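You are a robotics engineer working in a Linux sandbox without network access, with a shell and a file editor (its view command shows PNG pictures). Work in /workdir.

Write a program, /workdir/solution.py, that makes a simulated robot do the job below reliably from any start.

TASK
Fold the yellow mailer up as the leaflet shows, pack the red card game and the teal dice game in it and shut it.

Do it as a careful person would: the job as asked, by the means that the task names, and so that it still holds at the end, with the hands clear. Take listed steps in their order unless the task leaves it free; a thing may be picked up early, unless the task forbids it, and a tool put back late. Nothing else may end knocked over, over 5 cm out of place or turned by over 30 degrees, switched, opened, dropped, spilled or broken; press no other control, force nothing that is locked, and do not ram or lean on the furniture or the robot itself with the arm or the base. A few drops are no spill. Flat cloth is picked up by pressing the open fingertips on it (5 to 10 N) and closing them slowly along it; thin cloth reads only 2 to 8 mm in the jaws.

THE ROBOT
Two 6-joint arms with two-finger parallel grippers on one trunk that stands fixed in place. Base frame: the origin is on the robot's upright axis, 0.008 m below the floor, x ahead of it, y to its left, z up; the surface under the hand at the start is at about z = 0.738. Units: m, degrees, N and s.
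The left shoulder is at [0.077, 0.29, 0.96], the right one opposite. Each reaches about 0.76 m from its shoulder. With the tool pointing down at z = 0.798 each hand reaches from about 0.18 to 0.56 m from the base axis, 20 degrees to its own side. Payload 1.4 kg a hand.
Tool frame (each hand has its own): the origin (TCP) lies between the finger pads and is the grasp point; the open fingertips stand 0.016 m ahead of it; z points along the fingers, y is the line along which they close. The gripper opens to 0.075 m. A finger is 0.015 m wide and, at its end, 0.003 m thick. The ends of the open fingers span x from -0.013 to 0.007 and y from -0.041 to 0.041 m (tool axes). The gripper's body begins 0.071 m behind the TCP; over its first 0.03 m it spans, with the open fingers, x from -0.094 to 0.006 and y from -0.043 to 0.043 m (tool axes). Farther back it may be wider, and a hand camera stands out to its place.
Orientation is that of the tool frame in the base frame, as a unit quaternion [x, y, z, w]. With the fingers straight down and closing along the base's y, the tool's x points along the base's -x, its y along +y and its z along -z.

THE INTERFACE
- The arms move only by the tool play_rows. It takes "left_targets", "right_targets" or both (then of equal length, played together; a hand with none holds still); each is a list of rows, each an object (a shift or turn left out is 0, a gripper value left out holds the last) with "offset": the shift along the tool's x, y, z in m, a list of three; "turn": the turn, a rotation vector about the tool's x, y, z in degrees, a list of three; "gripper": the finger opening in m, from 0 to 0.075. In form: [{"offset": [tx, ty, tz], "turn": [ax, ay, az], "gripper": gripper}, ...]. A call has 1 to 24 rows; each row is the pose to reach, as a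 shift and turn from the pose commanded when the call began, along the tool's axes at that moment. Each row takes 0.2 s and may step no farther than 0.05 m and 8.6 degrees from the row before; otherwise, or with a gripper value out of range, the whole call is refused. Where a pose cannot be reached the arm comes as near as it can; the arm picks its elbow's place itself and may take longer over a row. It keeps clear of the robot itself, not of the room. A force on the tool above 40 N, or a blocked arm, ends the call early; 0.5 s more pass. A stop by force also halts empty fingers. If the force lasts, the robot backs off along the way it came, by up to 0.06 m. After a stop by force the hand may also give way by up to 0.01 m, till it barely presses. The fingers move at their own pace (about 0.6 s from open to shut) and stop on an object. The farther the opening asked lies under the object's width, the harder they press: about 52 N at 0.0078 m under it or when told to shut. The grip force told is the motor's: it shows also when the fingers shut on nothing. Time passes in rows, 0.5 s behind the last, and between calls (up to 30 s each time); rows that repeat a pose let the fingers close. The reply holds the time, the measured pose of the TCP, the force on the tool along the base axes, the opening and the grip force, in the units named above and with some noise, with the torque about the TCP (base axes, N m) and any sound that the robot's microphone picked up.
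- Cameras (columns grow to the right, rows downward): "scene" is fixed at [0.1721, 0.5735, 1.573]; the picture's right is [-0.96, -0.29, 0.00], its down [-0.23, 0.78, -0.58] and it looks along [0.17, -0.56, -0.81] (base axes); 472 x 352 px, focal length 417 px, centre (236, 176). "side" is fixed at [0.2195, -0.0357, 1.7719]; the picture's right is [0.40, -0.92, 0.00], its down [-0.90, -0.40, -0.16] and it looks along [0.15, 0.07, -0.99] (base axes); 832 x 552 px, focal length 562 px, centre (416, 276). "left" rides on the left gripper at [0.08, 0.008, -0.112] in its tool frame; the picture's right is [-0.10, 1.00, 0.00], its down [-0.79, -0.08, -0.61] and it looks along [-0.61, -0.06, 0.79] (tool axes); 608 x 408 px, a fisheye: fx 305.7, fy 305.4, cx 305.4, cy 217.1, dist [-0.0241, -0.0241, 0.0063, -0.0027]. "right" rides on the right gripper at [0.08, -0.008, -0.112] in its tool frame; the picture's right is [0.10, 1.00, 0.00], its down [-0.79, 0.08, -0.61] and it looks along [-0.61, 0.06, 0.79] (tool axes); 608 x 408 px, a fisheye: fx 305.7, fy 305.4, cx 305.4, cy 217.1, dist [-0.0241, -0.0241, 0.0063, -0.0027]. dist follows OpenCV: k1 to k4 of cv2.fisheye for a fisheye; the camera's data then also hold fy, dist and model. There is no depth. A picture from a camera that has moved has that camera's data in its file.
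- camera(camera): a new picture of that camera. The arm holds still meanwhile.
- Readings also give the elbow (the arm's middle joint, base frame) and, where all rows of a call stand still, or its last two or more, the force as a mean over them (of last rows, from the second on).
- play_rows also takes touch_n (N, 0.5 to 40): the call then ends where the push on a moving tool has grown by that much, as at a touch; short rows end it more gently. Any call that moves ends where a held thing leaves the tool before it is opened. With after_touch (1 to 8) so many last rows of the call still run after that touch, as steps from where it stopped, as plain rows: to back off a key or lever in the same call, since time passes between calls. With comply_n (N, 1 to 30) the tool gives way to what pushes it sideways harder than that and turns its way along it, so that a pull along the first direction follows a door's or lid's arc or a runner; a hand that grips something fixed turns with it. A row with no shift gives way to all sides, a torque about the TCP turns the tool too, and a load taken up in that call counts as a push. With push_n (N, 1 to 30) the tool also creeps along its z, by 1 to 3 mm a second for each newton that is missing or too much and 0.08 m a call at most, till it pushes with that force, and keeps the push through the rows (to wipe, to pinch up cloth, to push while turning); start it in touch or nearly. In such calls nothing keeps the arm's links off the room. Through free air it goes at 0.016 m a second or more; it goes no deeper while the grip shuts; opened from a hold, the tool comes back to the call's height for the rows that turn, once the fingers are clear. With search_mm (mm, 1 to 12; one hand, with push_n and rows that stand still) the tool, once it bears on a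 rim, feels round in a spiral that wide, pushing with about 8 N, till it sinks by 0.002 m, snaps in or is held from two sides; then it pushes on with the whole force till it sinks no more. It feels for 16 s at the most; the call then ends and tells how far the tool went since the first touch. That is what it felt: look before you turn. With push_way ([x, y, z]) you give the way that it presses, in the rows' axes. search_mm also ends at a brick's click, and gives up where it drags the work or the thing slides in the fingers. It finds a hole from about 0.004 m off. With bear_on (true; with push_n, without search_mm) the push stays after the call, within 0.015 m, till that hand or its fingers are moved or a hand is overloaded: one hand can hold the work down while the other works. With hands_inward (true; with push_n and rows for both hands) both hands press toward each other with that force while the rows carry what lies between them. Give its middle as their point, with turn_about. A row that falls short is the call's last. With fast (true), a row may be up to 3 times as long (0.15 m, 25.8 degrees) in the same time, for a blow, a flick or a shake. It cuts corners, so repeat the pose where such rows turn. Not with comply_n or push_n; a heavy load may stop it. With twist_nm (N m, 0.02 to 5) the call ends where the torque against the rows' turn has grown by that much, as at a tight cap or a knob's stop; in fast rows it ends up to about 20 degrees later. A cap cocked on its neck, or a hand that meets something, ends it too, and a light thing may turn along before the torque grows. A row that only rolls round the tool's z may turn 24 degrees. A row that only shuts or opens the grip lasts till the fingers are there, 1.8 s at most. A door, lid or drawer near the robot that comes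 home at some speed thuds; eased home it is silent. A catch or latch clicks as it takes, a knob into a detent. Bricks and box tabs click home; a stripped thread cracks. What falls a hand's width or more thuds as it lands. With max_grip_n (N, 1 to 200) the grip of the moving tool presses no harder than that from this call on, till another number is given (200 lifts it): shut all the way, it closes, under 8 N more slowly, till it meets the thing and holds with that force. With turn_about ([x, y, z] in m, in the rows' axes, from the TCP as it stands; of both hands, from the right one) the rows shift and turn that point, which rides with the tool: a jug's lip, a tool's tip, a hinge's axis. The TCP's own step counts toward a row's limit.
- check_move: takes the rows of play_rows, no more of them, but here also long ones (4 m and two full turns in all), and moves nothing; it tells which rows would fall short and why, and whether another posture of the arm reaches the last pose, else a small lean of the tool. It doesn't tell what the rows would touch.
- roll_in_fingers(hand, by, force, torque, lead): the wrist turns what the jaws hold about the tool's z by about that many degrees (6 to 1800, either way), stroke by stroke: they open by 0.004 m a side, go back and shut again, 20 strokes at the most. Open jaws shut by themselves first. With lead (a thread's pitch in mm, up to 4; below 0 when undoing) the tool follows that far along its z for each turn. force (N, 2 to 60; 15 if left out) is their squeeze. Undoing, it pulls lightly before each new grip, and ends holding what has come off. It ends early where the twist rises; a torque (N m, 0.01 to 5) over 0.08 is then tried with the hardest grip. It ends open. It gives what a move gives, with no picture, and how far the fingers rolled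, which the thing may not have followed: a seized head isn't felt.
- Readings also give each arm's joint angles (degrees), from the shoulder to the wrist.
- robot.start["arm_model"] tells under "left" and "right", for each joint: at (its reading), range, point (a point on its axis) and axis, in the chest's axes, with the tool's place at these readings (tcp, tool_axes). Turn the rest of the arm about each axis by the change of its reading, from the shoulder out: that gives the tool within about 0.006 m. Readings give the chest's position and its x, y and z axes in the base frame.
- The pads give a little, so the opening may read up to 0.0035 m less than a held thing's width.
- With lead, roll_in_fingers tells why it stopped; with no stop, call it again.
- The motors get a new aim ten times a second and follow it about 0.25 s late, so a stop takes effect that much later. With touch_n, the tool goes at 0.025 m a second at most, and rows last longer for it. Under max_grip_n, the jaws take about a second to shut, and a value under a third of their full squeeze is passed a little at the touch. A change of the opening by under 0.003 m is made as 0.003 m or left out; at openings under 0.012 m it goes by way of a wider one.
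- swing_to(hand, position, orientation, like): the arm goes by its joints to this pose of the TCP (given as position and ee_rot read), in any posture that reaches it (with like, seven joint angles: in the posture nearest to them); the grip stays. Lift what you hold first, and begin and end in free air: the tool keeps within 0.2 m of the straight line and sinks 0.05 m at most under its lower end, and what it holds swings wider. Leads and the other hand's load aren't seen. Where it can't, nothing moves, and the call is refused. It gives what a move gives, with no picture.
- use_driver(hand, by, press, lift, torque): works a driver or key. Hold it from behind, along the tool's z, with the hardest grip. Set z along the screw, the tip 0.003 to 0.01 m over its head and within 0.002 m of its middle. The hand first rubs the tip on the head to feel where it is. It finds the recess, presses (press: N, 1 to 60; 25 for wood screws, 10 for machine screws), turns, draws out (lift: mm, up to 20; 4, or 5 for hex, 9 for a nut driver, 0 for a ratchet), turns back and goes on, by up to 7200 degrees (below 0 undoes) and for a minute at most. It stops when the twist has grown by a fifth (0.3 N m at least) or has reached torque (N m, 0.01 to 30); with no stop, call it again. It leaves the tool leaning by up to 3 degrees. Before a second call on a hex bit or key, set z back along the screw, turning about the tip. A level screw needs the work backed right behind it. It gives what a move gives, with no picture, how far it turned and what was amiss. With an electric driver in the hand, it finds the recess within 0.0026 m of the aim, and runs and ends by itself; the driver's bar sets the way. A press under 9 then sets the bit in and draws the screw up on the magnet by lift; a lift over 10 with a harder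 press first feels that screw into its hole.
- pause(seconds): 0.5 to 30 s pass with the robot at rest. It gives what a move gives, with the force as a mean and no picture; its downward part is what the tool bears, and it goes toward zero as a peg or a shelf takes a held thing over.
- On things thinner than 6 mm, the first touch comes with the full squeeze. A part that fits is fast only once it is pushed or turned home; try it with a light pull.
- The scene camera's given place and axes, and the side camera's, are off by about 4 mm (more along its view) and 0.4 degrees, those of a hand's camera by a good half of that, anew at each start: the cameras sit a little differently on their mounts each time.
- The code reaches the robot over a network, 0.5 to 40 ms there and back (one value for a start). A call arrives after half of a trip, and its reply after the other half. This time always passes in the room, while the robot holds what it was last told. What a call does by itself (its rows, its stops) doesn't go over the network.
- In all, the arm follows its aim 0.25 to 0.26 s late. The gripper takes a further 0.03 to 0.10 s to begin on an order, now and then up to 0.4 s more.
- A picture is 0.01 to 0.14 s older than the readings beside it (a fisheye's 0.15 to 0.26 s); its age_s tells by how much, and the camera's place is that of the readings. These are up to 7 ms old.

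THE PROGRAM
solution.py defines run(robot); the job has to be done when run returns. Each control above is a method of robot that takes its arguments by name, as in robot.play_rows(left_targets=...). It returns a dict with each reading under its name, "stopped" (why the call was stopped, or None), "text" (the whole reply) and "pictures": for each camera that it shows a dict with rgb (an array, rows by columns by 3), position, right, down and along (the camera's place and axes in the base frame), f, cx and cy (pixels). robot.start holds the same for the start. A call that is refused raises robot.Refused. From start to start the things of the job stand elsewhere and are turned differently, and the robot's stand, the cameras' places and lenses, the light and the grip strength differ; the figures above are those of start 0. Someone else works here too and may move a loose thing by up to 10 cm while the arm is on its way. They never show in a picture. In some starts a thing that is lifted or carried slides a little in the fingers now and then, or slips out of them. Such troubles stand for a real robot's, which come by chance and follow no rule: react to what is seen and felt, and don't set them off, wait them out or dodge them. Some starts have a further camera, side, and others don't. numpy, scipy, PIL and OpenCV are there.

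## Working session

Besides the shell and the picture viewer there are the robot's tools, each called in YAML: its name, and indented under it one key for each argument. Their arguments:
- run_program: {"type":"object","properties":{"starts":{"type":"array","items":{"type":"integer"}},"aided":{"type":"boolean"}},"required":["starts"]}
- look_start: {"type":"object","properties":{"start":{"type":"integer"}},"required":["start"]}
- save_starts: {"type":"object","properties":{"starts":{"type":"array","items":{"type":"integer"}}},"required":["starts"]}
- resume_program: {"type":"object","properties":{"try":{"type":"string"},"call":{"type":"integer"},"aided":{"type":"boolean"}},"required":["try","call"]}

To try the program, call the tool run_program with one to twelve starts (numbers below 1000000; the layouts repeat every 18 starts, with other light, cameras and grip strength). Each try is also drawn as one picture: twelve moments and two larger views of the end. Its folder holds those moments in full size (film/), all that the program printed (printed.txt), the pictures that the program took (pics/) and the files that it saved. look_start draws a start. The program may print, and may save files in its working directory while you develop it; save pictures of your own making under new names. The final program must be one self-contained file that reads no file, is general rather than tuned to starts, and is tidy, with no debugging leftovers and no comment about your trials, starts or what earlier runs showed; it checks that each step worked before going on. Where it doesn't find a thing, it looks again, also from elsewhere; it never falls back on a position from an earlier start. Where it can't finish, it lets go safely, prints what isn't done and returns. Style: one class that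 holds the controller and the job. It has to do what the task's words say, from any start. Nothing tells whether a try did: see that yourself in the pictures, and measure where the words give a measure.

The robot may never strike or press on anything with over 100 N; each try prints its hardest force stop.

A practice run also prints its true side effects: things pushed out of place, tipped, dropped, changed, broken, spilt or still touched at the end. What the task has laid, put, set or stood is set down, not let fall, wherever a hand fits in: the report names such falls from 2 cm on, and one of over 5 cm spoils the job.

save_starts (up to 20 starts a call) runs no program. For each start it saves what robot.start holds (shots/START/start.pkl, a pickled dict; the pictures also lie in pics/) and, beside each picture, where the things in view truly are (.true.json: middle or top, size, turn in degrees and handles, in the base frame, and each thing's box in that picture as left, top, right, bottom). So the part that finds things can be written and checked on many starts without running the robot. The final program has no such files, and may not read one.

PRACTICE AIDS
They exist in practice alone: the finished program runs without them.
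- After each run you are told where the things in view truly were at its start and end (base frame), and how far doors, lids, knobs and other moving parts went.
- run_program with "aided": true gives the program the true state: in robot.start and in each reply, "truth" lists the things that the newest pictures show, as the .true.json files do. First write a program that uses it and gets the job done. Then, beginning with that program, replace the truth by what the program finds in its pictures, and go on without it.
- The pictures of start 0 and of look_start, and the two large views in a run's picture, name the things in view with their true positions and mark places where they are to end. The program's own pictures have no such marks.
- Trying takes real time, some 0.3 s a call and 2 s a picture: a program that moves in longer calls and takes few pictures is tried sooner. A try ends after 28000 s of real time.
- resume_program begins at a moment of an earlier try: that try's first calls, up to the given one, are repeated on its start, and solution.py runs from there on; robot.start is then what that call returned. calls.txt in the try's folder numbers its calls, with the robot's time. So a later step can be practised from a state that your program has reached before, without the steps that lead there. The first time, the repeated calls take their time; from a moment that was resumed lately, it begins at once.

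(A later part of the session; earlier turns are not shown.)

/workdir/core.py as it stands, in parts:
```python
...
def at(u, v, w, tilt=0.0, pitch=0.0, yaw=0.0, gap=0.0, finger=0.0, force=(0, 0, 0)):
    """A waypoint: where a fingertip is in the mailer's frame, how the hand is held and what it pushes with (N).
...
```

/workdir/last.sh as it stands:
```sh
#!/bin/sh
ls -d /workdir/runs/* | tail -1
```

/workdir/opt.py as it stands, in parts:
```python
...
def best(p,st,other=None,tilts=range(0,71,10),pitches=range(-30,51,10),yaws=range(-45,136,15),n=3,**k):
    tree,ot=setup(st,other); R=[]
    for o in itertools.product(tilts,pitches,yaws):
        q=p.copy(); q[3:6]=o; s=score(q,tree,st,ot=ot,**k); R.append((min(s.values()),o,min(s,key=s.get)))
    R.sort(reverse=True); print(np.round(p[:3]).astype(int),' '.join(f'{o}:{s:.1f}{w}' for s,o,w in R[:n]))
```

```bash
cd /workdir && cat src/p3_vis.py src/dev.py && cat build.py fake.py opt.py ed.py show.sh fr.py
```

```text
    # ---- Seeing the mailer

    def shoot(self, side):
        """A picture from a hand camera, with its corrected pose, its yellow parts and the robot masked out."""
        lens = self.robot.camera(camera=HAND[side])['pictures'][HAND[side]]
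        given = pose(np.c_[lens['right'], lens['down'], lens['along']], 1000 * np.asarray(lens['position']))
        given[:3, :3] = Rotation.from_matrix(given[:3, :3]).as_matrix()
        mount = np.linalg.inv(self.read_tool(side)) @ given
        view = {'lens': lens, 'mount': mount, 'joints': self.read_joints(side),
                'pose': self.tool(side) @ nudged(mount, self.error[side][11:])}
        red, green, blue = cv2.split(cv2.GaussianBlur(lens['rgb'].astype(np.float32), (0, 0), 0.8) + 4)
        view['colours'] = red, green, blue
        view['yellow'] = ramp(1 - blue / green, 0.4, 0.52) * ramp(green / red, 0.55, 0.63)
        view['chroma'] = green - blue
        view['shade'] = np.log(red + green)
        view['hidden'] = self.robot_mask(view, side)
        return view

    def robot_mask(self, view, owner):
        """Where the hands and the other arm stand in a hand camera's picture, or its lens shows nothing."""
        lens = view['lens']
        mask = np.ones(lens['rgb'].shape[:2], np.uint8)
        cv2.circle(mask, (int(lens['cx']), int(lens['cy'])), int(0.94 * lens['f']), 0, -1)
        for side in HAND:
            parts = hand_parts(side, self.read_gap(side))
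            parts = [carry(self.tool(side), part) for part in (parts[:-1] if side == owner else parts)]
            if side != owner:
                joints = arm_chain(side, self.read_joints(side))[1]
                joints.append(joints[-1] + 85 * unit((joints[-1] - joints[0]) * [1, 1, 0]))
                around = 52 * np.r_[np.eye(3), -np.eye(3)]
                parts += [np.r_[a + around, b + around] for a, b in zip(joints, joints[1:])]
            for part in parts:
                points = (part[:, None] + part[None]).reshape(-1, 3) / 2
                points = points[unit(points - view['pose'][:3, 3]) @ view['pose'][:3, 2] > 0.1]
                if len(points):
                    cv2.fillConvexPoly(mask, cv2.convexHull(project(view, points).astype(np.int32)), 1)
        return cv2.dilate(mask, np.ones((17, 17), np.uint8)).astype(np.float32)

    @staticmethod
    def visible_rims(view, poses, chosen=slice(None)):
        """The samples of the panels' rims that should show as edges in a view."""
        panel, eye = RIM_PANEL[chosen], view['pose'][:3, 3]
        axes = poses[panel, :3, :3]
        place = np.einsum('nij,nj->ni', axes, RIM_PLACE[chosen]) + poses[panel, :3, 3]
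        outward, face = np.einsum('nij,nj->ni', axes, RIM_OUTWARD[chosen]), axes[:, :, 2]
        across = unit(np.cross(place - eye, np.cross(face, outward)))
        across *= np.sign((across * outward).sum(1, keepdims=True))
        distance = np.linalg.norm(place - eye, axis=1)
        inner, inner_reach = first_hit(poses, eye, unit(place - 2 * across - eye))
        outer, outer_reach = first_hit(poses, eye, unit(place + 3.5 * across - eye))
        parallel = np.abs((poses[outer, :3, 2] * face).sum(1)) > 0.9
        keep = (inner == panel) & ((outer < 0) | (~parallel & (outer_reach > distance - 8)))
        place = place + face * np.sign(((eye - place) * face).sum(1, keepdims=True)) * CARD / 2
        pixel = project(view, place)
        keep &= sample(view['hidden'], pixel, 1.0) < 0.5
        place, across, pixel = place[keep], across[keep], pixel[keep]
        along = unit(project(view, place + np.cross(face, outward)[keep]) - pixel)
        normal = along[:, ::-1] * [1, -1]
        scale = ((project(view, place + across) - pixel) * normal).sum(1)
        return {'panel': panel[keep], 'place': place, 'across': across, 'pixel': pixel, 'scale': np.abs(scale),
                'normal': normal * np.sign(scale)[:, None], 'outline': outer[keep] < 0}

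    @staticmethod
    def edge_strength(view, rims, span):
        """How much like the expected edge the picture looks at each half pixel across each rim sample."""
        offsets = np.arange(-span - 3, span + 3.1, 0.5)
        pixels = rims['pixel'][:, None] + offsets[:, None] * rims['normal'][:, None]
        yellow, chroma, shade = (sample(view[key], pixels) for key in ('yellow', 'chroma', 'shade'))
        seen = sample(view['hidden'], pixels, 1.0) < 0.5
        inside, outside = yellow[:, :-12], yellow[:, 12:]
        drop = (chroma[:, 3:-9] - chroma[:, 9:-3]) / (np.maximum(chroma, 0).max(1, keepdims=True) + 10)
        outline = np.maximum(drop, 0) * inside * (1 - outside)
        inner = np.tanh(5 * np.abs(shade[:, 3:-9] - shade[:, 9:-3])) * inside * outside
        return offsets[6:-6], np.where(rims['outline'][:, None], outline, inner) * seen[:, :-12] * seen[:, 12:]

    def align(self, views, state, spread, slack, spans):
        """Fit the mailer's state, and the views' poses, to the edges in the pictures.

        spread and slack say how far the state and a view's pose may be off; spans are the pixels searched
        in each pass. Gives the state, and for each view its fitted pose, that pose's weight and the rims.
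        """
        free = np.flatnonzero(spread)
        prior = 1 / np.r_[spread[free], np.tile(slack, len(views))] ** 2
        change, fitted, results = np.zeros(len(prior)), state.copy(), []
        for span in spans:
            poses, pivots, axes = panel_poses(fitted)
            rows, misses, weights, results = [], [], [], []
            for k, view in enumerate(views):
                own = slice(len(free) + 6 * k, len(free) + 6 * k + 6)
                view = dict(view, pose=nudged(view['pose'], change[own]))
                rims = self.visible_rims(view, poses)
                offsets, strength = self.edge_strength(view, rims, span)
                best = (strength * np.exp(-0.5 * (offsets / span) ** 2)).argmax(1)
                near = strength ** 2 * (np.abs(offsets - offsets[best][:, None]) < 1.1) + 1e-12
                rims['miss'] = near @ offsets / near.sum(1)
                rims['found'] = strength[np.arange(len(best)), best] > 0.25
                push = rims['across'] * rims['scale'][:, None]
                swings = np.radians(np.einsum('npi,ni->np', np.cross(axes, rims['place'][:, None] - pivots), push))
                row = np.zeros((len(push), len(prior)))
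                row[:, :len(free)] = np.c_[push, swings * MOVED_BY[rims['panel']]][:, free]
                row[:, own] = -np.c_[push, np.radians(np.cross(rims['place'] - view['pose'][:3, 3], push))]
                rows.append(row)
                misses.append(rims['miss'])
                weights.append(rims['found'] * np.where(rims['outline'], 0.5, 0.1))
                results.append({'own': own, 'rims': rims})
            rows, misses, weights = np.vstack(rows), np.concatenate(misses), np.concatenate(weights)
            step = np.zeros(len(prior))
            for width in span * np.array([0.6, 0.4, 0.25, 0.25]):
                weighted = rows.T * weights / (1 + ((misses - rows @ step) / width) ** 2) ** 2 * min(1, 5 / span)
                step = np.linalg.solve(weighted @ rows + np.diag(prior), weighted @ misses - prior * change)
            change += step
            fitted[free] = state[free] + change[:len(free)]
            for view, result in zip(views, results):
                own = result['own']
                result.update(pose=nudged(view['pose'], change[own]), weight=weighted[own] @ rows[:, own])
        return fitted, results

    @staticmethod
    def agreement(results, panels=None, within=1.5):
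        """The share of the expected edge samples that lie on an edge in the pictures, and their number."""
        hits = []
        for rims in (result['rims'] for result in results):
            counted = rims['outline'] if panels is None else np.isin(rims['panel'], [NAMES.index(p) for p in panels])
            hits += list((rims['found'] & (np.abs(rims['miss']) < within))[counted])
        return sum(hits) / max(len(hits), 1), sum(hits)

    def search_table(self, views, state):
        """Place the mailer, folded as in state, where the pictures show yellow over the table."""
        cell = 6.0
        grid = np.stack(np.meshgrid(np.arange(-200, 1000, cell), np.arange(-750, 750, cell), [state[2]],
                                    indexing='ij'), -1)[:, :, 0]
        evidence = np.zeros(grid.shape[:2], np.float32)
        for view in views:
            pixels = project(view, grid)
            evidence += (2 * sample(view['yellow'], pixels) - 1) * (sample(view['hidden'], pixels, 1.0) < 0.5)
        patch = np.stack(np.meshgrid(*[np.arange(-52, 53) * cell] * 2, [0.0], indexing='ij'), -1)[:, :, 0]
        best, found = -np.inf, state.copy()
        for yaw in range(-180, 180, 3):
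            flat = np.clip(patch @ turn(Z, yaw) * 2 + 640, 0, 1279).astype(int)
            shape = (CHART[flat[..., 0], flat[..., 1]] >= 0).astype(np.float32)
            _, score, _, (column, row) = cv2.minMaxLoc(cv2.matchTemplate(evidence, shape, cv2.TM_CCORR))
            if score > best:
                best, found[:3], found[3] = score, grid[row + 52, column + 52], yaw
        return found

    def sight_blank(self, view):
        """The camera's pose as the flat blank's outline tells it, or None if that outline isn't seen."""
        _, results = self.align([view], self.state, np.zeros(len(self.state)), np.r_[25, 25, 25, 5, 5, 5],
                                (45, 45, 35, 25, 18, 12, 8, 5, 3, 3))
        share, count = self.agreement(results)
        if share < 0.6 or count < 70:
            return None
        floor = np.diag([0.7, 0.7, 0.7, 0.17, 0.17, 0.17]) ** 2
        doubt = np.linalg.inv(results[0]['weight'] + 1e-6 * np.eye(6)) + floor
        return {'joints': view['joints'], 'mount': view['mount'], 'weight': np.linalg.cholesky(np.linalg.inv(doubt)).T,
                'seen': np.linalg.inv(self.frame) @ results[0]['pose']}

    @staticmethod
    def sight_fingers(views):
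        """A corner of each open fingertip, and the pixel where it shows in the hand's own pictures."""
        zoom, view, found = 4, dict(views[0], pose=views[0]['mount']), []
        chroma = np.mean([one['chroma'] for one in views], 0)
        for jaw in (1, -1):
            outline = np.array([(6, 37.7, 16), (6, 40.4, 16), (6, 43.8, -6), (-27, 37.8, -6), (-5, 37.8, 16)])
            pixels = project(view, outline * [1, jaw, 1])
            shape = np.ones((24 * zoom, 28 * zoom), np.float32)
            cv2.fillPoly(shape, [np.round((pixels - pixels[0] + [14, 8]) * zoom).astype(np.int32)], 0)
            window = cv2.resize(cv2.getRectSubPix(chroma, (80, 80), pixels[0].tolist()), None, fx=zoom, fy=zoom)
            _, score, _, place = cv2.minMaxLoc(cv2.matchTemplate(window, shape, cv2.TM_CCOEFF_NORMED))
            if score > 0.85:
                found.append((view, outline[0] * [1, jaw, 1], pixels[0] + (np.array(place) + 0.5) / zoom - [26, 32]))
        return found

    def fit_arms(self, sightings, fingertips=()):
        """Find both arms' errors and the blank's place from the cameras' poses over the blank."""
        def unpack(x):
            return {side: ARM_ERROR + part * ARM_SPREAD for side, part in zip(HAND, np.split(x[4:], 2))}

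        def misfit(x):
            error, frame, out = unpack(x), mailer_frame(x), [x[4:]]
            for side, (view, corner, pixel) in fingertips:
                out.append((project(dict(view, pose=nudged(view['mount'], error[side][11:])), corner) - pixel) / 0.5)
            for side, one in sightings:
                camera = true_tool(side, one['joints'], error[side]) @ nudged(one['mount'], error[side][11:])
                out.append(one['weight'] @ difference(camera, frame @ one['seen']))
            return np.concatenate(out)

        start = np.concatenate([self.state[:4]] + [(self.error[side] - ARM_ERROR) / ARM_SPREAD for side in HAND])
        result = least_squares(misfit, start, method='lm', ftol=1e-4)
        self.state[:4], self.error = result.x[:4], unpack(result.x)
        return np.sqrt(np.mean(result.fun[-6 * len(sightings):].reshape(-1, 6) ** 2, axis=1))


import re, pickle, base64, builtins, time, traceback, zlib
np.set_printoptions(suppress=True, precision=1, linewidth=200)
AB={'right outer wall':('outer',-1),'right wall top':('top',-1),'right inner wall':('inner',-1),'left outer wall':('outer',1),'left wall top':('top',1),'left inner wall':('inner',1),'front wall':'front','back wall':'back','left front ear':('front ear',1),'right front ear':('front ear',-1),'left back ear':('back ear',1),'right back ear':('back ear',-1),'lid':'lid','left lid wing':('wing',1),'right lid wing':('wing',-1),'tuck flap':'tuck'}
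def short(n): return n if isinstance(n,str) else ('L' if n[1]>0 else 'R')+''.join(w[0] for w in n[0].split())
def log(*a):
    with open('log.txt','a') as f: builtins.print(re.sub(r'(?<=\S) +',' ',re.sub(r'\[ +','[',' '.join(map(str,a)))),file=f)
def true_angles(r): return {AB[t['name'][14:]]:t['now'] for t in r.get('truth',[]) if 'now' in t and t['name'][14:] in AB}
def true_thing(r,n): return next((t for t in r.get('truth',[]) if t['name']==n),None)
class Counted:
    def __init__(s,robot,n=0): s.r=robot; s.n=n; s.start=robot.start; s.Refused=robot.Refused; s.last=robot.start
    def __getattr__(s,k):
        def f(**kw):
            s.n+=1; o=s.last=getattr(s.r,k)(**kw)
            if o.get('stopped'): log('  STOP',s.n,o['stopped'][11:70],o['left_ft_force'],o['right_ft_force'])
            for key in o:
                if not any(w in key for w in('position','ee_rot','force','moment','width','joint','elbow','chest','time','text','stopped','pictures','truth','taken','stops so')): log('  KEY',s.n,key,str(o[key])[:400])
            return o
        return f
class Dev(MailerJob):
    VERB=False; prev={}
    def __init__(s,robot,saved=None):
        MailerJob.__init__(s,Counted(robot)); s.shots=[]; s.marks={}; s.tag=''
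        if saved:
            d=pickle.loads(zlib.decompress(base64.b64decode(saved))); s.robot.n=d.pop('n'); s.__dict__.update(d)
    def mark(s,name):
        d={k:v for k,v in s.__dict__.items() if k not in('robot','reading','shots','marks','views')}; d['n']=s.robot.n
        s.marks[name]=(s.robot.n,base64.b64encode(zlib.compress(pickle.dumps(d)))); pickle.dump(s.marks,open('marks.pkl','wb')); s.tag=name
        log('== MARK',name,s.robot.n)
    def truth(s,changes=False):
        r=s.robot.last; m=true_thing(r,'yellow mailer'); A=true_angles(r); d={short(k):f'={A[k]+.001:.0f}' for k in NAMES if k in A}
        if m: d['M']=f"{np.round(np.array(m['centre'])*1000).astype(int)} {m['yaw']+90:.0f}"+(f" tilt{m['tilt']}" if m['tilt'] else '')
        o=' '.join(k+v for k,v in d.items() if v!=(Dev.prev.get(k,'=0') if changes else '=0')); Dev.prev.update(d); return o
    def note(s,tag,*sides,finger=0):
        log(tag,*[f"{HAND[h][0]}{s.where(h,finger)[:3]} e{(s.where(h,finger)-s.target(h,finger))[:3]} g{s.read_gap(h):.1f}" for h in sides],s.truth())
    def shoot(s,side):
        v=MailerJob.shoot(s,side)
        s.shots.append(dict(side=side,tag=s.tag,n=s.robot.n,lens=v['lens'],reading={k:x for k,x in s.reading.items() if k not in('pictures','text')},truth=s.robot.last.get('truth'),state=s.state.copy(),error={k:x.copy() for k,x in s.error.items()}))
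        return v
    def fit_arms(s,x,f=()):
        t=time.process_time(); m=MailerJob.fit_arms(s,x,f); log('fit',m,s.state[:4],len(f))
        if len(x)>2: log('  L',s.error[1],'\n  R',s.error[-1])
        return m
    def tlook(s,subject=(10,0,30),eye=(-120,240,270)):
        s.go({h:[np.maximum(unloaded(s.target(h)),at(-999,110,110,-99,-99,-999)),viewpoint(eye,subject)] for h in HAND},step=40); V=[]
        for h in HAND:
            s.learn_lag(h,.2); V.append(s.shoot(h))
            for k,a in true_angles(s.robot.last).items(): s.state[FOLD[k]]=a
        sp=np.zeros(20); sp[[0,1,3,4,5,6]]=20,20,8,8,8,8
        st,res=s.align(V,s.state,sp,np.r_[1.5,1.5,1.5,.3,.3,.3],(30,20,12,8,5,3,3)); log('look',st[:7],'d',(st-s.state)[[0,1,3]],'%.2f %d'%s.agreement(res),s.truth()); s.state=st; s.agree=s.agreement(res)[0]
    def go(s,paths,step=25.,**kw):
        o=MailerJob.go(s,paths,step,**kw)
        if s.VERB:
            log(f' {s.robot.n}',*[f"{HAND[h][0]}{np.round(s.where(h,p[-1][7])[:3]).astype(int)} e{np.round((s.where(h,p[-1][7])-p[-1])[:3]).astype(int)} F{s.felt(h)} g{s.read_gap(h):.{1 if s.read_gap(h)<12 else 0}f}" for h,p in paths.items()],s.truth(True))
        return o
    trace=[]
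    def jaws(s,f,*h):
        MailerJob.jaws(s,f,*h)
        if s.VERB: log(' jaws',f,[round(s.read_gap(k),1) for k in h],s.truth(True))
    def grip(s,f,*h):
        MailerJob.grip(s,f,*h)
        if s.VERB: log(' grip',[round(s.read_gap(k),1) for k in h],s.truth(True))
    def play(s,plan,*a,**kw):
        o=MailerJob.play(s,plan,*a,**kw)
        for h in plan: Dev.trace.append(dict(n=s.robot.n,h=h,ok=o,rows=np.array([arm_joints(h,t) for t,_ in plan[h]]),q=s.read_joints(h),aim=s.aim[h].copy(),force=s.force[h].copy(),head=s.heading[h].copy(),tag=s.tag,ft=s.reading[HAND[h]+'_ft_force']))
        return o
    def steps(s,side,path,tag='',**kw):
        for p in path:
            s.go({side:[p]},**kw); s.note(f'  {tag}',side,finger=p[7])
def run(robot):
    j=Dev(robot,SAVED); j.tag=TAG
    try: experiment(j)
    except Exception as e: log('EXC',repr(e),[f'{f.name}:{f.lineno}' for f in traceback.extract_tb(e.__traceback__)][1:])
    log('END t',j.reading['time'],'calls',j.robot.n,j.truth())
    pickle.dump(Dev.trace,open('trace.pkl','wb')); pickle.dump(j.shots,open('shots.pkl','wb'))
def both(*p): return {h:list(p) for h in HAND}
def tframe(j):
    m=true_thing(j.robot.last,'yellow mailer'); j.state[:2]=np.array(m['centre'][:2])*1000; j.state[3]=m['yaw']+90
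"""build.py exp.py [try mark]  -> solution.py (dev);  build.py final"""
import sys,glob,pickle
core=''.join(open(f).read() for f in sorted(glob.glob('/workdir/src/p*.py')))
open('/workdir/core.py','w').write(core+open('/workdir/src/dev.py').read())
if len(sys.argv)>1 and sys.argv[1]=='final':
    open('/workdir/solution.py','w').write(core.rstrip()+'\n\n\ndef run(robot):\n    MailerJob(robot).run()\n')
elif len(sys.argv)>1:
    saved=None
    if len(sys.argv)>2:
        n,saved=pickle.load(open(f'/workdir/runs/{sys.argv[2]}/marks.pkl','rb'))[sys.argv[3]]; print('resume',sys.argv[2],'call',n)
    open('/workdir/solution.py','w').write(core+open('/workdir/src/dev.py').read()+f'SAVED={saved!r}\nTAG={(sys.argv[3:]+[""])[0]!r}\n'+open(sys.argv[1]).read())
"""fake.py exp.py try mark : dry run, prints per call the least hand-hand clearance (commanded) and joint/keep-out margin"""
import sys,os
from dry import *
import core,inspect
SKIP=dict(crease_back_ear=['back ear'],crease_front_ear=['front ear'],roll_wall=['outer','top','inner','front ear','back ear'])
def allpts(side,T,gap): return carry(T,np.vstack(list(clouds(side,gap).values())))
def between(T,g):
    A,B=allpts(1,T[1],g[1]),allpts(-1,T[-1],g[-1]); a,b=armpts(1,arm_joints(1,T[1])),armpts(-1,arm_joints(-1,T[-1])); tB,tb=cKDTree(B),cKDTree(b)
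    return min(tB.query(A)[0].min(),tB.query(a)[0].min()-38,tb.query(A)[0].min()-38,tb.query(a)[0].min()-76)
class Fake(Dev):
    agree=1; THR=20
    def read_tool(s,side): return arm_chain(side,s.aim[side])[0] if hasattr(s,'aim') else tool_at(side,np.eye(4),at(300,130,990))
    def read_gap(s,side): return s.gap[side]
    def give(s,side): return np.zeros(6)
    def mark(s,n): print('mark',n)
    def learn_lag(s,*a): pass
    true={1:[],-1:[]}; CTHR=8
    def lead(s,h,p): s.true[h].append((tool_at(h,s.frame,p),p[6])); return Dev.lead(s,h,p)
    def tlook(s,subject=(10,0,30),eye=(-120,240,270)): s.go({h:[viewpoint(eye,subject)] for h in HAND},step=40)
    def play(s,plan,**kw):
        s.robot.n+=1; d=[];m=[]
        for k in range(len(next(iter(plan.values())))):
            for h in plan: s.command[h]=plan[h][k][0]; m.append(jmargin(h,s.command[h])[0])
            if k%2==0 or k==len(plan[h])-1: d.append(between(s.command,s.gap))
        m=np.min(m,0); fn={f.function for f in inspect.stack(0)}
        for h in plan:
            skip=['floor']
            if fn&{'crease_back','lift_lid'}: skip+=[n for n in NAMES if hangs_on(n,'back')]
            if 'crease_front' in fn: skip+=[n for n in NAMES if hangs_on(n,'front')]
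            for f,ns in SKIP.items():
                if f in fn: skip+=[n if n in PANELS else (n,h) for n in ns]
            keep=~np.isin(LAB,[NAMES.index(n) for n in skip]); C=card(s.state); keep&=C[:,2]>s.state[2]+5; w=(99,)
            t=cKDTree(np.vstack([C[keep],[0,0,0]])); lb=np.r_[LAB[keep],0]
            for k,(T,g) in list(enumerate(s.true[h]))[::-2]:
                L=np.vstack(list(clouds(h,g).values())); P=carry(T,L[L[:,2]<-5]); e,i=t.query(P); A=armpts(h,arm_joints(h,T)); ea,ia=t.query(A); B=carry(T,L[L[:,2]<-40])
                w=min(w,(e.min()-1.5,short(NAMES[lb[i[e.argmin()]]]),k),(ea.min()-35,'arm-'+short(NAMES[lb[ia[ea.argmin()]]]),k),(B[:,2].min()-s.state[2]-8,'table',k))
            if w[0]<s.CTHR: print('call',s.robot.n,HAND[h],'card %.0f %s row %d'%w,[f for f in fn if f in dir(MailerJob) and f not in('go','play')],np.round(s.target(h)[:7]).astype(int))
            s.true[h]=[]
        if min(d)<s.THR or m.min()<5: print('call',s.robot.n,'hands %.0f at %d/%d'%(min(d),np.argmin(d),len(d)),'margin %.0f'%m.min(),'bsepyrC'[m.argmin()],*[np.round(s.target(h)[:7]).astype(int) for h in plan])
        return True
class R:
    start=__import__('collections').defaultdict(float); Refused=Exception
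    def pause(s,**k): return {'time':0}
def fake(run=None,mark=None):
    return Fake(R(),pickle.load(open(f'runs/{run}/marks.pkl','rb'))[mark][1] if run else None)
core.log=lambda *a:None
import collections
def true_angles(r): return collections.defaultdict(lambda:90)
if __name__=='__main__':
    j=fake(*sys.argv[2:4]); j.tag=sys.argv[3]; log=core.log; tframe=lambda j:None
    if len(sys.argv)>4: Fake.THR=float(sys.argv[4])
    exec(open(sys.argv[1]).read()); experiment(j)
def gapto(side,p,st,skip=('floor',)):
    T=tool_at(side,mailer_frame(st),p); keep=~np.isin(LAB,[NAMES.index(n) for n in skip]); t=cKDTree(card(st)[keep])
    return min(t.query(allpts(side,T,p[6]))[0].min(),t.query(armpts(side,arm_joints(side,T)))[0].min()-33)-1.5
def cmd(j,side,p): j.heading[side][:]=0; return j.lead(side,p)[0]
"""orientation search: best(point,state,other,...)"""
from fake import *
import itertools
def score(p,tree,st,other=None,places=((385,-35),(385,35),(420,-35),(420,35)),slope=.22,ot=None):
    T=tool_at(1,mailer_frame(st),p); L=np.vstack(list(clouds(1,p[6]).values()))[::2]; P=carry(T,L); far=16-L[:,2]
    need=np.minimum(16,slope*far); k=far>14
    d,i=tree.query(P[k]); c=(d-1.5)/need[k]; o={'card':c.min()}
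    loc=carry(np.linalg.inv(mailer_frame(st)),P[k]); o['low']=((loc[:,2]-np.where(np.abs(loc[:,1])>225,25,0))/need[k]).min()
    m=[];a=[]
    for x,y in places:
        sh=np.r_[x-st[0],y-st[1],0]; mm,q=jmargin(1,pose(origin=sh)@T); m.append(mm.min()); a.append(tree.query(armpts(1,q)-sh)[0].min()-35)
    o['joint']=min(m)/12; o['arm']=min(a)/18
    if ot is not None: o['other']=min(ot[0].query(P)[0].min(),ot[1].query(P)[0].min()-38,ot[1].query(armpts(1,arm_joints(1,T)))[0].min()-76,ot[0].query(armpts(1,arm_joints(1,T)))[0].min()-38)/20
    return o
def setup(st,other):
    ot=None
    if other is not None:
        T=tool_at(-1,mailer_frame(st),other); ot=cKDTree(allpts(-1,T,other[6])),cKDTree(armpts(-1,arm_joints(-1,T)))
    return cKDTree(card(st)),ot
def rate(p,st,other=None,**k):
    tree,ot=setup(st,other); o=score(p,tree,st,ot=ot,**k); print(np.round(p[:7]).astype(int),' '.join(f'{a}{b:.1f}' for a,b in o.items()))
def best(p,st,other=None,tilts=range(0,71,10),pitches=range(-30,51,10),yaws=range(-45,136,15),n=3,**k):
    tree,ot=setup(st,other); R=[]
    for o in itertools.product(tilts,pitches,yaws):
        q=p.copy(); q[3:6]=o; s=score(q,tree,st,ot=ot,**k); R.append((min(s.values()),o,min(s,key=s.get)))
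    R.sort(reverse=True); print(np.round(p[:3]).astype(int),' '.join(f'{o}:{s:.1f}{w}' for s,o,w in R[:n]))
import re
def rep(f,name,new):
    s=open(f).read()
    if f'    def {name}(' not in s: open(f,'w').write(s+new.strip('\n')+'\n\n'); return
    i=s.index(f'    def {name}('); m=re.search(r'\n    (def |@|# ----)',s[i+5:]); k=i+5+m.start()+1 if m else len(s)
    open(f,'w').write(s[:i]+new.strip('\n')+'\n\n'+s[k:] if new else s[:i]+s[k:])
def sub(f,a,b):
    s=open(f).read(); assert s.count(a)==1,(s.count(a),a); open(f,'w').write(s.replace(a,b))
P1,P2,P3,P4,DEV='src/p1_head.py','src/p2_ctl.py','src/p3_vis.py','src/p4_job.py','src/dev.py'
d=$(./last.sh); cut -c1-${1:-170} $d/log.txt; python - <<P
import cv2,glob
f=cv2.imread('$d/film.png'); cv2.imwrite('v/end.png',f[600:]); cv2.imwrite('v/film.png',f)
P
"""fr.py [run dir] i j k ... : crop of film moments -> v/fr.png"""
import sys,glob,cv2,numpy as np,subprocess
a=sys.argv[1:]; d=a.pop(0) if a and not a[0].lstrip('-').isdigit() else subprocess.getoutput('./last.sh')
F=sorted(glob.glob(d+'/film/*')); print([f.split('/')[-1] for f in F] if not a else '')
I=[cv2.imread(F[int(i)]) for i in a]
if I:
    h,w=I[0].shape[:2]; I=[i[int(h*.2):int(h*.85),int(w*.2):int(w*.8)] for i in I]; print(h,w)
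    while len(I)>3 and len(I)%3: I.append(I[0]*0)
    cv2.imwrite('v/fr.png',np.vstack([np.hstack(I[k:k+3]) for k in range(0,len(I),3)]))
```

```bash
cd /workdir; cat dry.py offl.py; ls runs | tail -8
```

```text
"""dry run of motion code: reach and clearance of every row"""
from core import *
from scipy.spatial import cKDTree
def cloud(part,n=4):
    t=np.linspace(0,1,n)[:,None,None,None]; return np.unique(np.round((part[:,None]*t+part[None]*(1-t)).reshape(-1,3),1),axis=0)
_C={}
def clouds(side,gap):
    k=(side,round(gap/5))
    if k not in _C:
        P=hand_parts(side,k[1]*5); st=np.linspace([-15,side*4,-105],[70,side*7,-118],8)
        f=np.vstack([cloud(p,5) for p in P[:6]])
        _C[k]=dict(tip=f[f[:,2]>=-8],fin=f[f[:,2]<-8],body=np.vstack([cloud(P[6],7),cloud(P[7],5)]),cam=np.vstack([cloud(P[8],3),st]))
    return _C[k]
g=np.stack(np.meshgrid(np.arange(-126,304,3.),np.arange(-219,220,3.),[1.5],indexing='ij'),-1).reshape(-1,3)
lab=CHART[(g[:,0]*2+640).astype(int),(g[:,1]*2+640).astype(int)]; FLAT=np.vstack([g[lab>=0],RIM_PLACE]); LAB=np.r_[lab[lab>=0],RIM_PANEL]
def card(state):
    P=panel_poses(state)[0]; return np.einsum('nij,nj->ni',P[LAB,:3,:3],FLAT)+P[LAB,:3,3]
def mk(x=360,y=0,yaw=0,z=732,**a):
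    s=np.r_[x,y,z,yaw,np.zeros(16)]
    for n in NAMES[1:]:
        k=short(n)
        s[FOLD[n]]=a.get(k,a.get(k[1:],0) if not isinstance(n,str) else 0)
    return s
def armpts(side,q):
    p=arm_chain(side,q)[1]; r=unit(np.cross(np.cross(p[3]-p[2],Z) if 0 else turn(Z,-side*q[0])@Y,p[2]-p[3]))
    return np.vstack([np.linspace(p[1],p[2],8),np.linspace(p[2],p[3],3),np.linspace(p[3],p[3]+80*r,3)])
def jmargin(side,T):
    q=arm_joints(side,T); m=np.minimum(q-JOINT_RANGE[0]-[0,0,14,0,0,0],JOINT_RANGE[1]-q); miss=np.linalg.norm(arm_chain(side,q)[0][:3,3]-T[:3,3])
    if miss>.1: m[2]=-miss
    A=armpts(side,q); d=np.linalg.norm(np.c_[np.maximum(A[:,0]-165,0),np.maximum(A[:,2]-870,0)],axis=1).min()-38
    c=clouds(side,0); A=carry(T,np.vstack([c['body'],c['cam']])); d=min(d,np.maximum(A[:,0]-165,A[:,2]-870).min())
    return np.r_[m,d],q
def clear(side,point,state,other=None):
    F=mailer_frame(state); T=tool_at(side,F,point); tree=cKDTree(card(state)); o=''
    C={k:carry(T,v) for k,v in clouds(side,point[6]).items()}
    for k,v in C.items():
        d,i=tree.query(v); a=d.argmin(); o+=f' {k}:{d[a]-1.5:.0f}{short(NAMES[LAB[i[a]]])}'
    m,q=jmargin(side,T); A=armpts(side,q); d,i=tree.query(A); o+=f' arm:{d.min()-38:.0f}'
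    o+=f" low:{min(C[k][:,2].min() for k in('fin','body','cam'))-state[2]:.0f}/{A[:,2].min()-38-state[2]:.0f}"
    if other is not None:
        T2=tool_at(-side,F,other); t2=cKDTree(carry(T2,np.vstack(list(clouds(-side,other[6]).values())))); B=armpts(-side,arm_joints(-side,T2)); al=np.vstack(list(C.values()))
        o+=f" other:{min(t2.query(al)[0].min(),t2.query(A)[0].min()-38,cKDTree(B).query(al)[0].min()-38,cKDTree(B).query(A)[0].min()-76):.0f}"
    print(np.round(point[:7]).astype(int),o,'q',np.round(q).astype(int))
def reach(name,path,xs=(280,320,360,400,440),ys=(-60,0,60),z=730):
    o=f'{name:10s}'
    for x in xs:
        o+=f' |{x}:'
        for y in ys:
            m=np.min([jmargin(1,tool_at(1,mailer_frame(mk(x,y,0,z)),p))[0] for p in path],0); o+=f" {m.min():3.0f}{'absepyrC'[1:][m.argmin()]}"
    print(o)
"""offline helpers: replay saved shots, fake robot with reach/clearance checks"""
from core import *
import core
class Fake:
    Refused=RuntimeError
    def __init__(s,reading=None,lens=None): s.start=reading; s.lens=lens
    def camera(s,camera): return {'pictures':{camera:s.lens}}
def replay(sh):
    j=MailerJob(Fake(sh['reading'],sh['lens'])); j.state=sh['state'].copy(); j.error=sh['error']
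    return j,j.shoot(sh['side'])
def draw(view,state,res=None,scale=1):
    im=np.ascontiguousarray(view['lens']['rgb'][...,::-1]).copy(); im[view['hidden']>.5]=im[view['hidden']>.5]*.7+(40,0,0)
    im=cv2.resize(im,None,fx=scale,fy=scale,interpolation=cv2.INTER_CUBIC)
    r=res['rims'] if res else MailerJob.visible_rims(view,panel_poses(state)[0])
    for i,p in enumerate(r['pixel']):
        ok=res is None or (r['found'][i] and abs(r['miss'][i])<2)
        cv2.circle(im,tuple(((p+.5)*scale).astype(int).tolist()),1,((0,255,0) if r['outline'][i] else (255,0,0)) if ok else (0,0,255),-1)
    return im
def sheet(ims,cols,name='v/m.png',scale=1):
    ims=list(ims); ims+=[ims[0]*0]*(-len(ims)%cols)
    o=np.vstack([np.hstack(ims[i:i+cols]) for i in range(0,len(ims),cols)]); cv2.imwrite('/workdir/'+name,cv2.resize(o,None,fx=scale,fy=scale,interpolation=cv2.INTER_AREA))
046_start3
047_start3
048_start3
049_start3
050_start3
051_start3
052_start3
053_start3
```

```bash
cd /workdir && ./show.sh 190 | sed 's/ e\[[^]]*\]//' | tail -40
```

```text
rest -36.0
ear 85.9
look [396.9 -34.4 732.4 -11.1 90. 86.4 -25.8] d [1.1 -0.7 -0. ] 0.91 390 front=89 Lt=-1 Li=14 Lfe=-19 Ri=14 Rfe=87 Rbe=86 Rw=7 M[396 -33 733] -11
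== MARK ears 258
 263 r[-3 222 51] F[0.1 -0.3 -0.2] g0.0 back=87 lid=-27 Lbe=-37
 264 r[-7 202 4] F[-0.1 -0. 0.6] g0.0 Rt=1 Ri=18
 265 r[-7 198 23] F[-0.1 1. 1.2] g0.0 Ro=6 Rt=3 Ri=22
 266 r[-8 187 44] F[0.4 0. 1. ] g0.0 Ro=13 Rt=6 Ri=28
 267 r[-7 172 64] F[0.2 -0.9 1. ] g0.0 Ro=24 Rt=9 Ri=34
 268 r[-6 145 83] F[0.1 -0.9 0.4] g0.0 Ro=43 Rt=10 Ri=35
 269 r[-7 118 90] F[0.1 -1. -0.3] g0.0 Ro=64 Rt=8 Ri=31 Rbe=87
 270 r[-9 93 90] F[0.1 -0.5 -0.6] g7.2 Ro=83 Rt=7 Ri=29 Rfe=89 Rbe=89
 271 r[-8 69 88] F[0.6 -0.7 -2.4] g40 Ro=90 Rt=13 Ri=40 Rfe=90 Rbe=90
 272 r[-8 61 80] F[0.3 -0.6 -1.5] g47 Rt=25 Ri=47
 273 r[-7 57 71] F[0.1 -0.1 -1.7] g50 Rt=39 Ri=49
 274 r[-7 56 63] F[-0.1 -0.1 -2.5] g50 Rt=53
 275 r[-7 58 51] F[-0.1 0.6 -2.3] g50 Rt=73
 276 r[-7 64 39] F[-0.5 1.1 -1.5] g47 Ro=88 Rt=94 Ri=48 Rfe=89 Rbe=89
 277 r[-8 65 31] F[0.1 1.7 -1.9] g44 Ro=89 Rt=98 Ri=53 Rfe=90 Rbe=90
 278 r[-7 69 21] F[0.2 2.1 -1.6] g38 Ri=63
 279 r[-10 84 14] F[-0.7 2. -1.1] g38 Ri=62
 jaws 7 [8.6] Ro=90 Rt=70 Ri=111
 281 r[-10 87 14] F[-0.9 1.7 -7.2] g8.6 
 jaws 3 [8.6] 
 283 r[-10 88 14] F[-1. 1.7 -10. ] g8.6 Ri=110
 jaws 0 [8.6] 
 285 r[-10 89 14] F[-0.7 1.5 4.7] g8.6 
 jaws 30 [29.5] Rt=69 Ri=109
 287 r[-41 150 110] F[-0.2 0.1 0.3] g30 
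look [397.6 -34.1 732.4 -10.8 89.2 85.6 -26. ] d [0.7 0.3 0.2] 0.88 365 front=89 Lt=-1 Li=14 Lfe=-19 Ro=90 Rt=70 Ri=109 Rfe=90 Rbe=90 Rw=7 M[397 -34 733] -11
== MARK wall 291
rest -36.0
ear -37.8
EXC AssertionError() ['experiment:1006']
END t 475.2 calls 320 front=89 back=87 Lt=-0 Li=14 Lbe=-38 Ro=90 Rt=70 Ri=108 Rfe=90 Rbe=90 M[397 -34 733] -11
```

View /workdir/v/end.png

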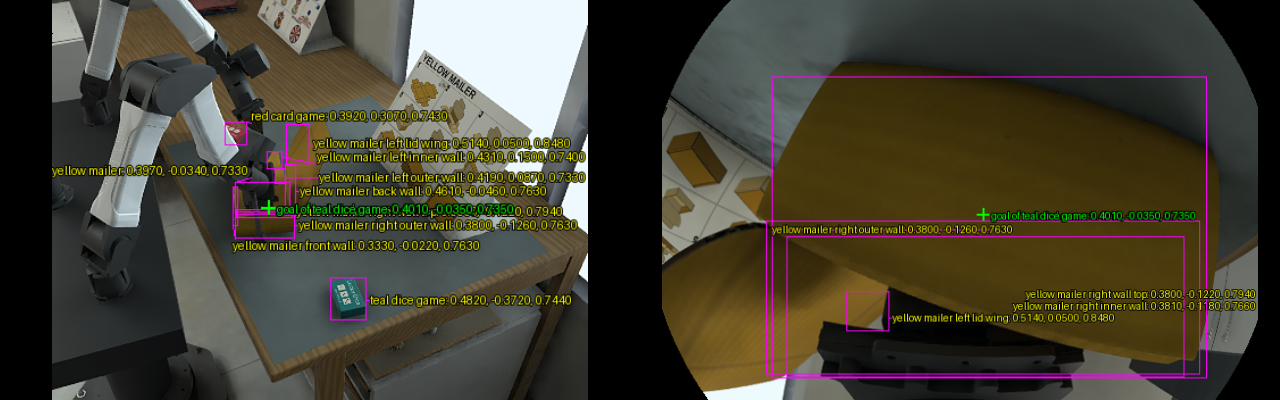

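```bash
cd /workdir && cat > t.py <<'E'
from opt import *
st=mk(400,0,0,front=89,back=87,lid=-26,be=90,fe=90,o=90,t=70,i=110)
for tu in (-10,-25):
  oth=at(tu,90,14,0,26,0,10)
  for u in (30,42,-50):
    best(at(u,-87,66),st,oth,tilts=range(30,76,10),pitches=range(-10,41,10),yaws=range(0,121,30),n=3)
st=mk(400,0,0,front=89,back=87,lid=-26,be=-36,fe=-19,i=14)
for yaw in(0,-8,8):
  st[3]=yaw; best(at(119,107,16),st,None,tilts=range(40,76,6),pitches=range(-8,33,8),yaws=range(-30,61,15),n=4)
E
python t.py
```

```text
[ 30 -87  66] (60, 30, 0):0.1other (70, 30, 30):0.1card (60, 30, 30):0.1other
[ 42 -87  66] (60, 40, 0):0.1other (70, 40, 0):0.1card (60, 30, 30):0.1other
[-50 -87  66] (60, 40, 120):0.3other (50, 30, 120):0.2other (30, 40, 120):0.2other
[ 30 -87  66] (60, 40, 0):0.2other (60, 30, 0):0.2other (70, 40, 30):0.1other
[ 42 -87  66] (60, 30, 30):0.2other (70, 10, 60):0.2card (60, 40, 0):0.2other
[-50 -87  66] (70, -10, 30):0.1other (50, -10, 30):0.1other (60, 0, 0):0.1other
[119 107  16] (52, 0, 0):1.3card (58, 0, 0):1.2low (46, 0, -15):1.2card (52, 0, 15):1.1card
[119 107  16] (46, 8, -15):0.6card (58, 8, 0):0.6card (52, 8, 0):0.6card (58, 8, 15):0.6card
[119 107  16] (46, -8, 0):1.7low (52, -8, 15):1.6card (40, -8, 0):1.5card (40, -8, -15):1.3low
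```

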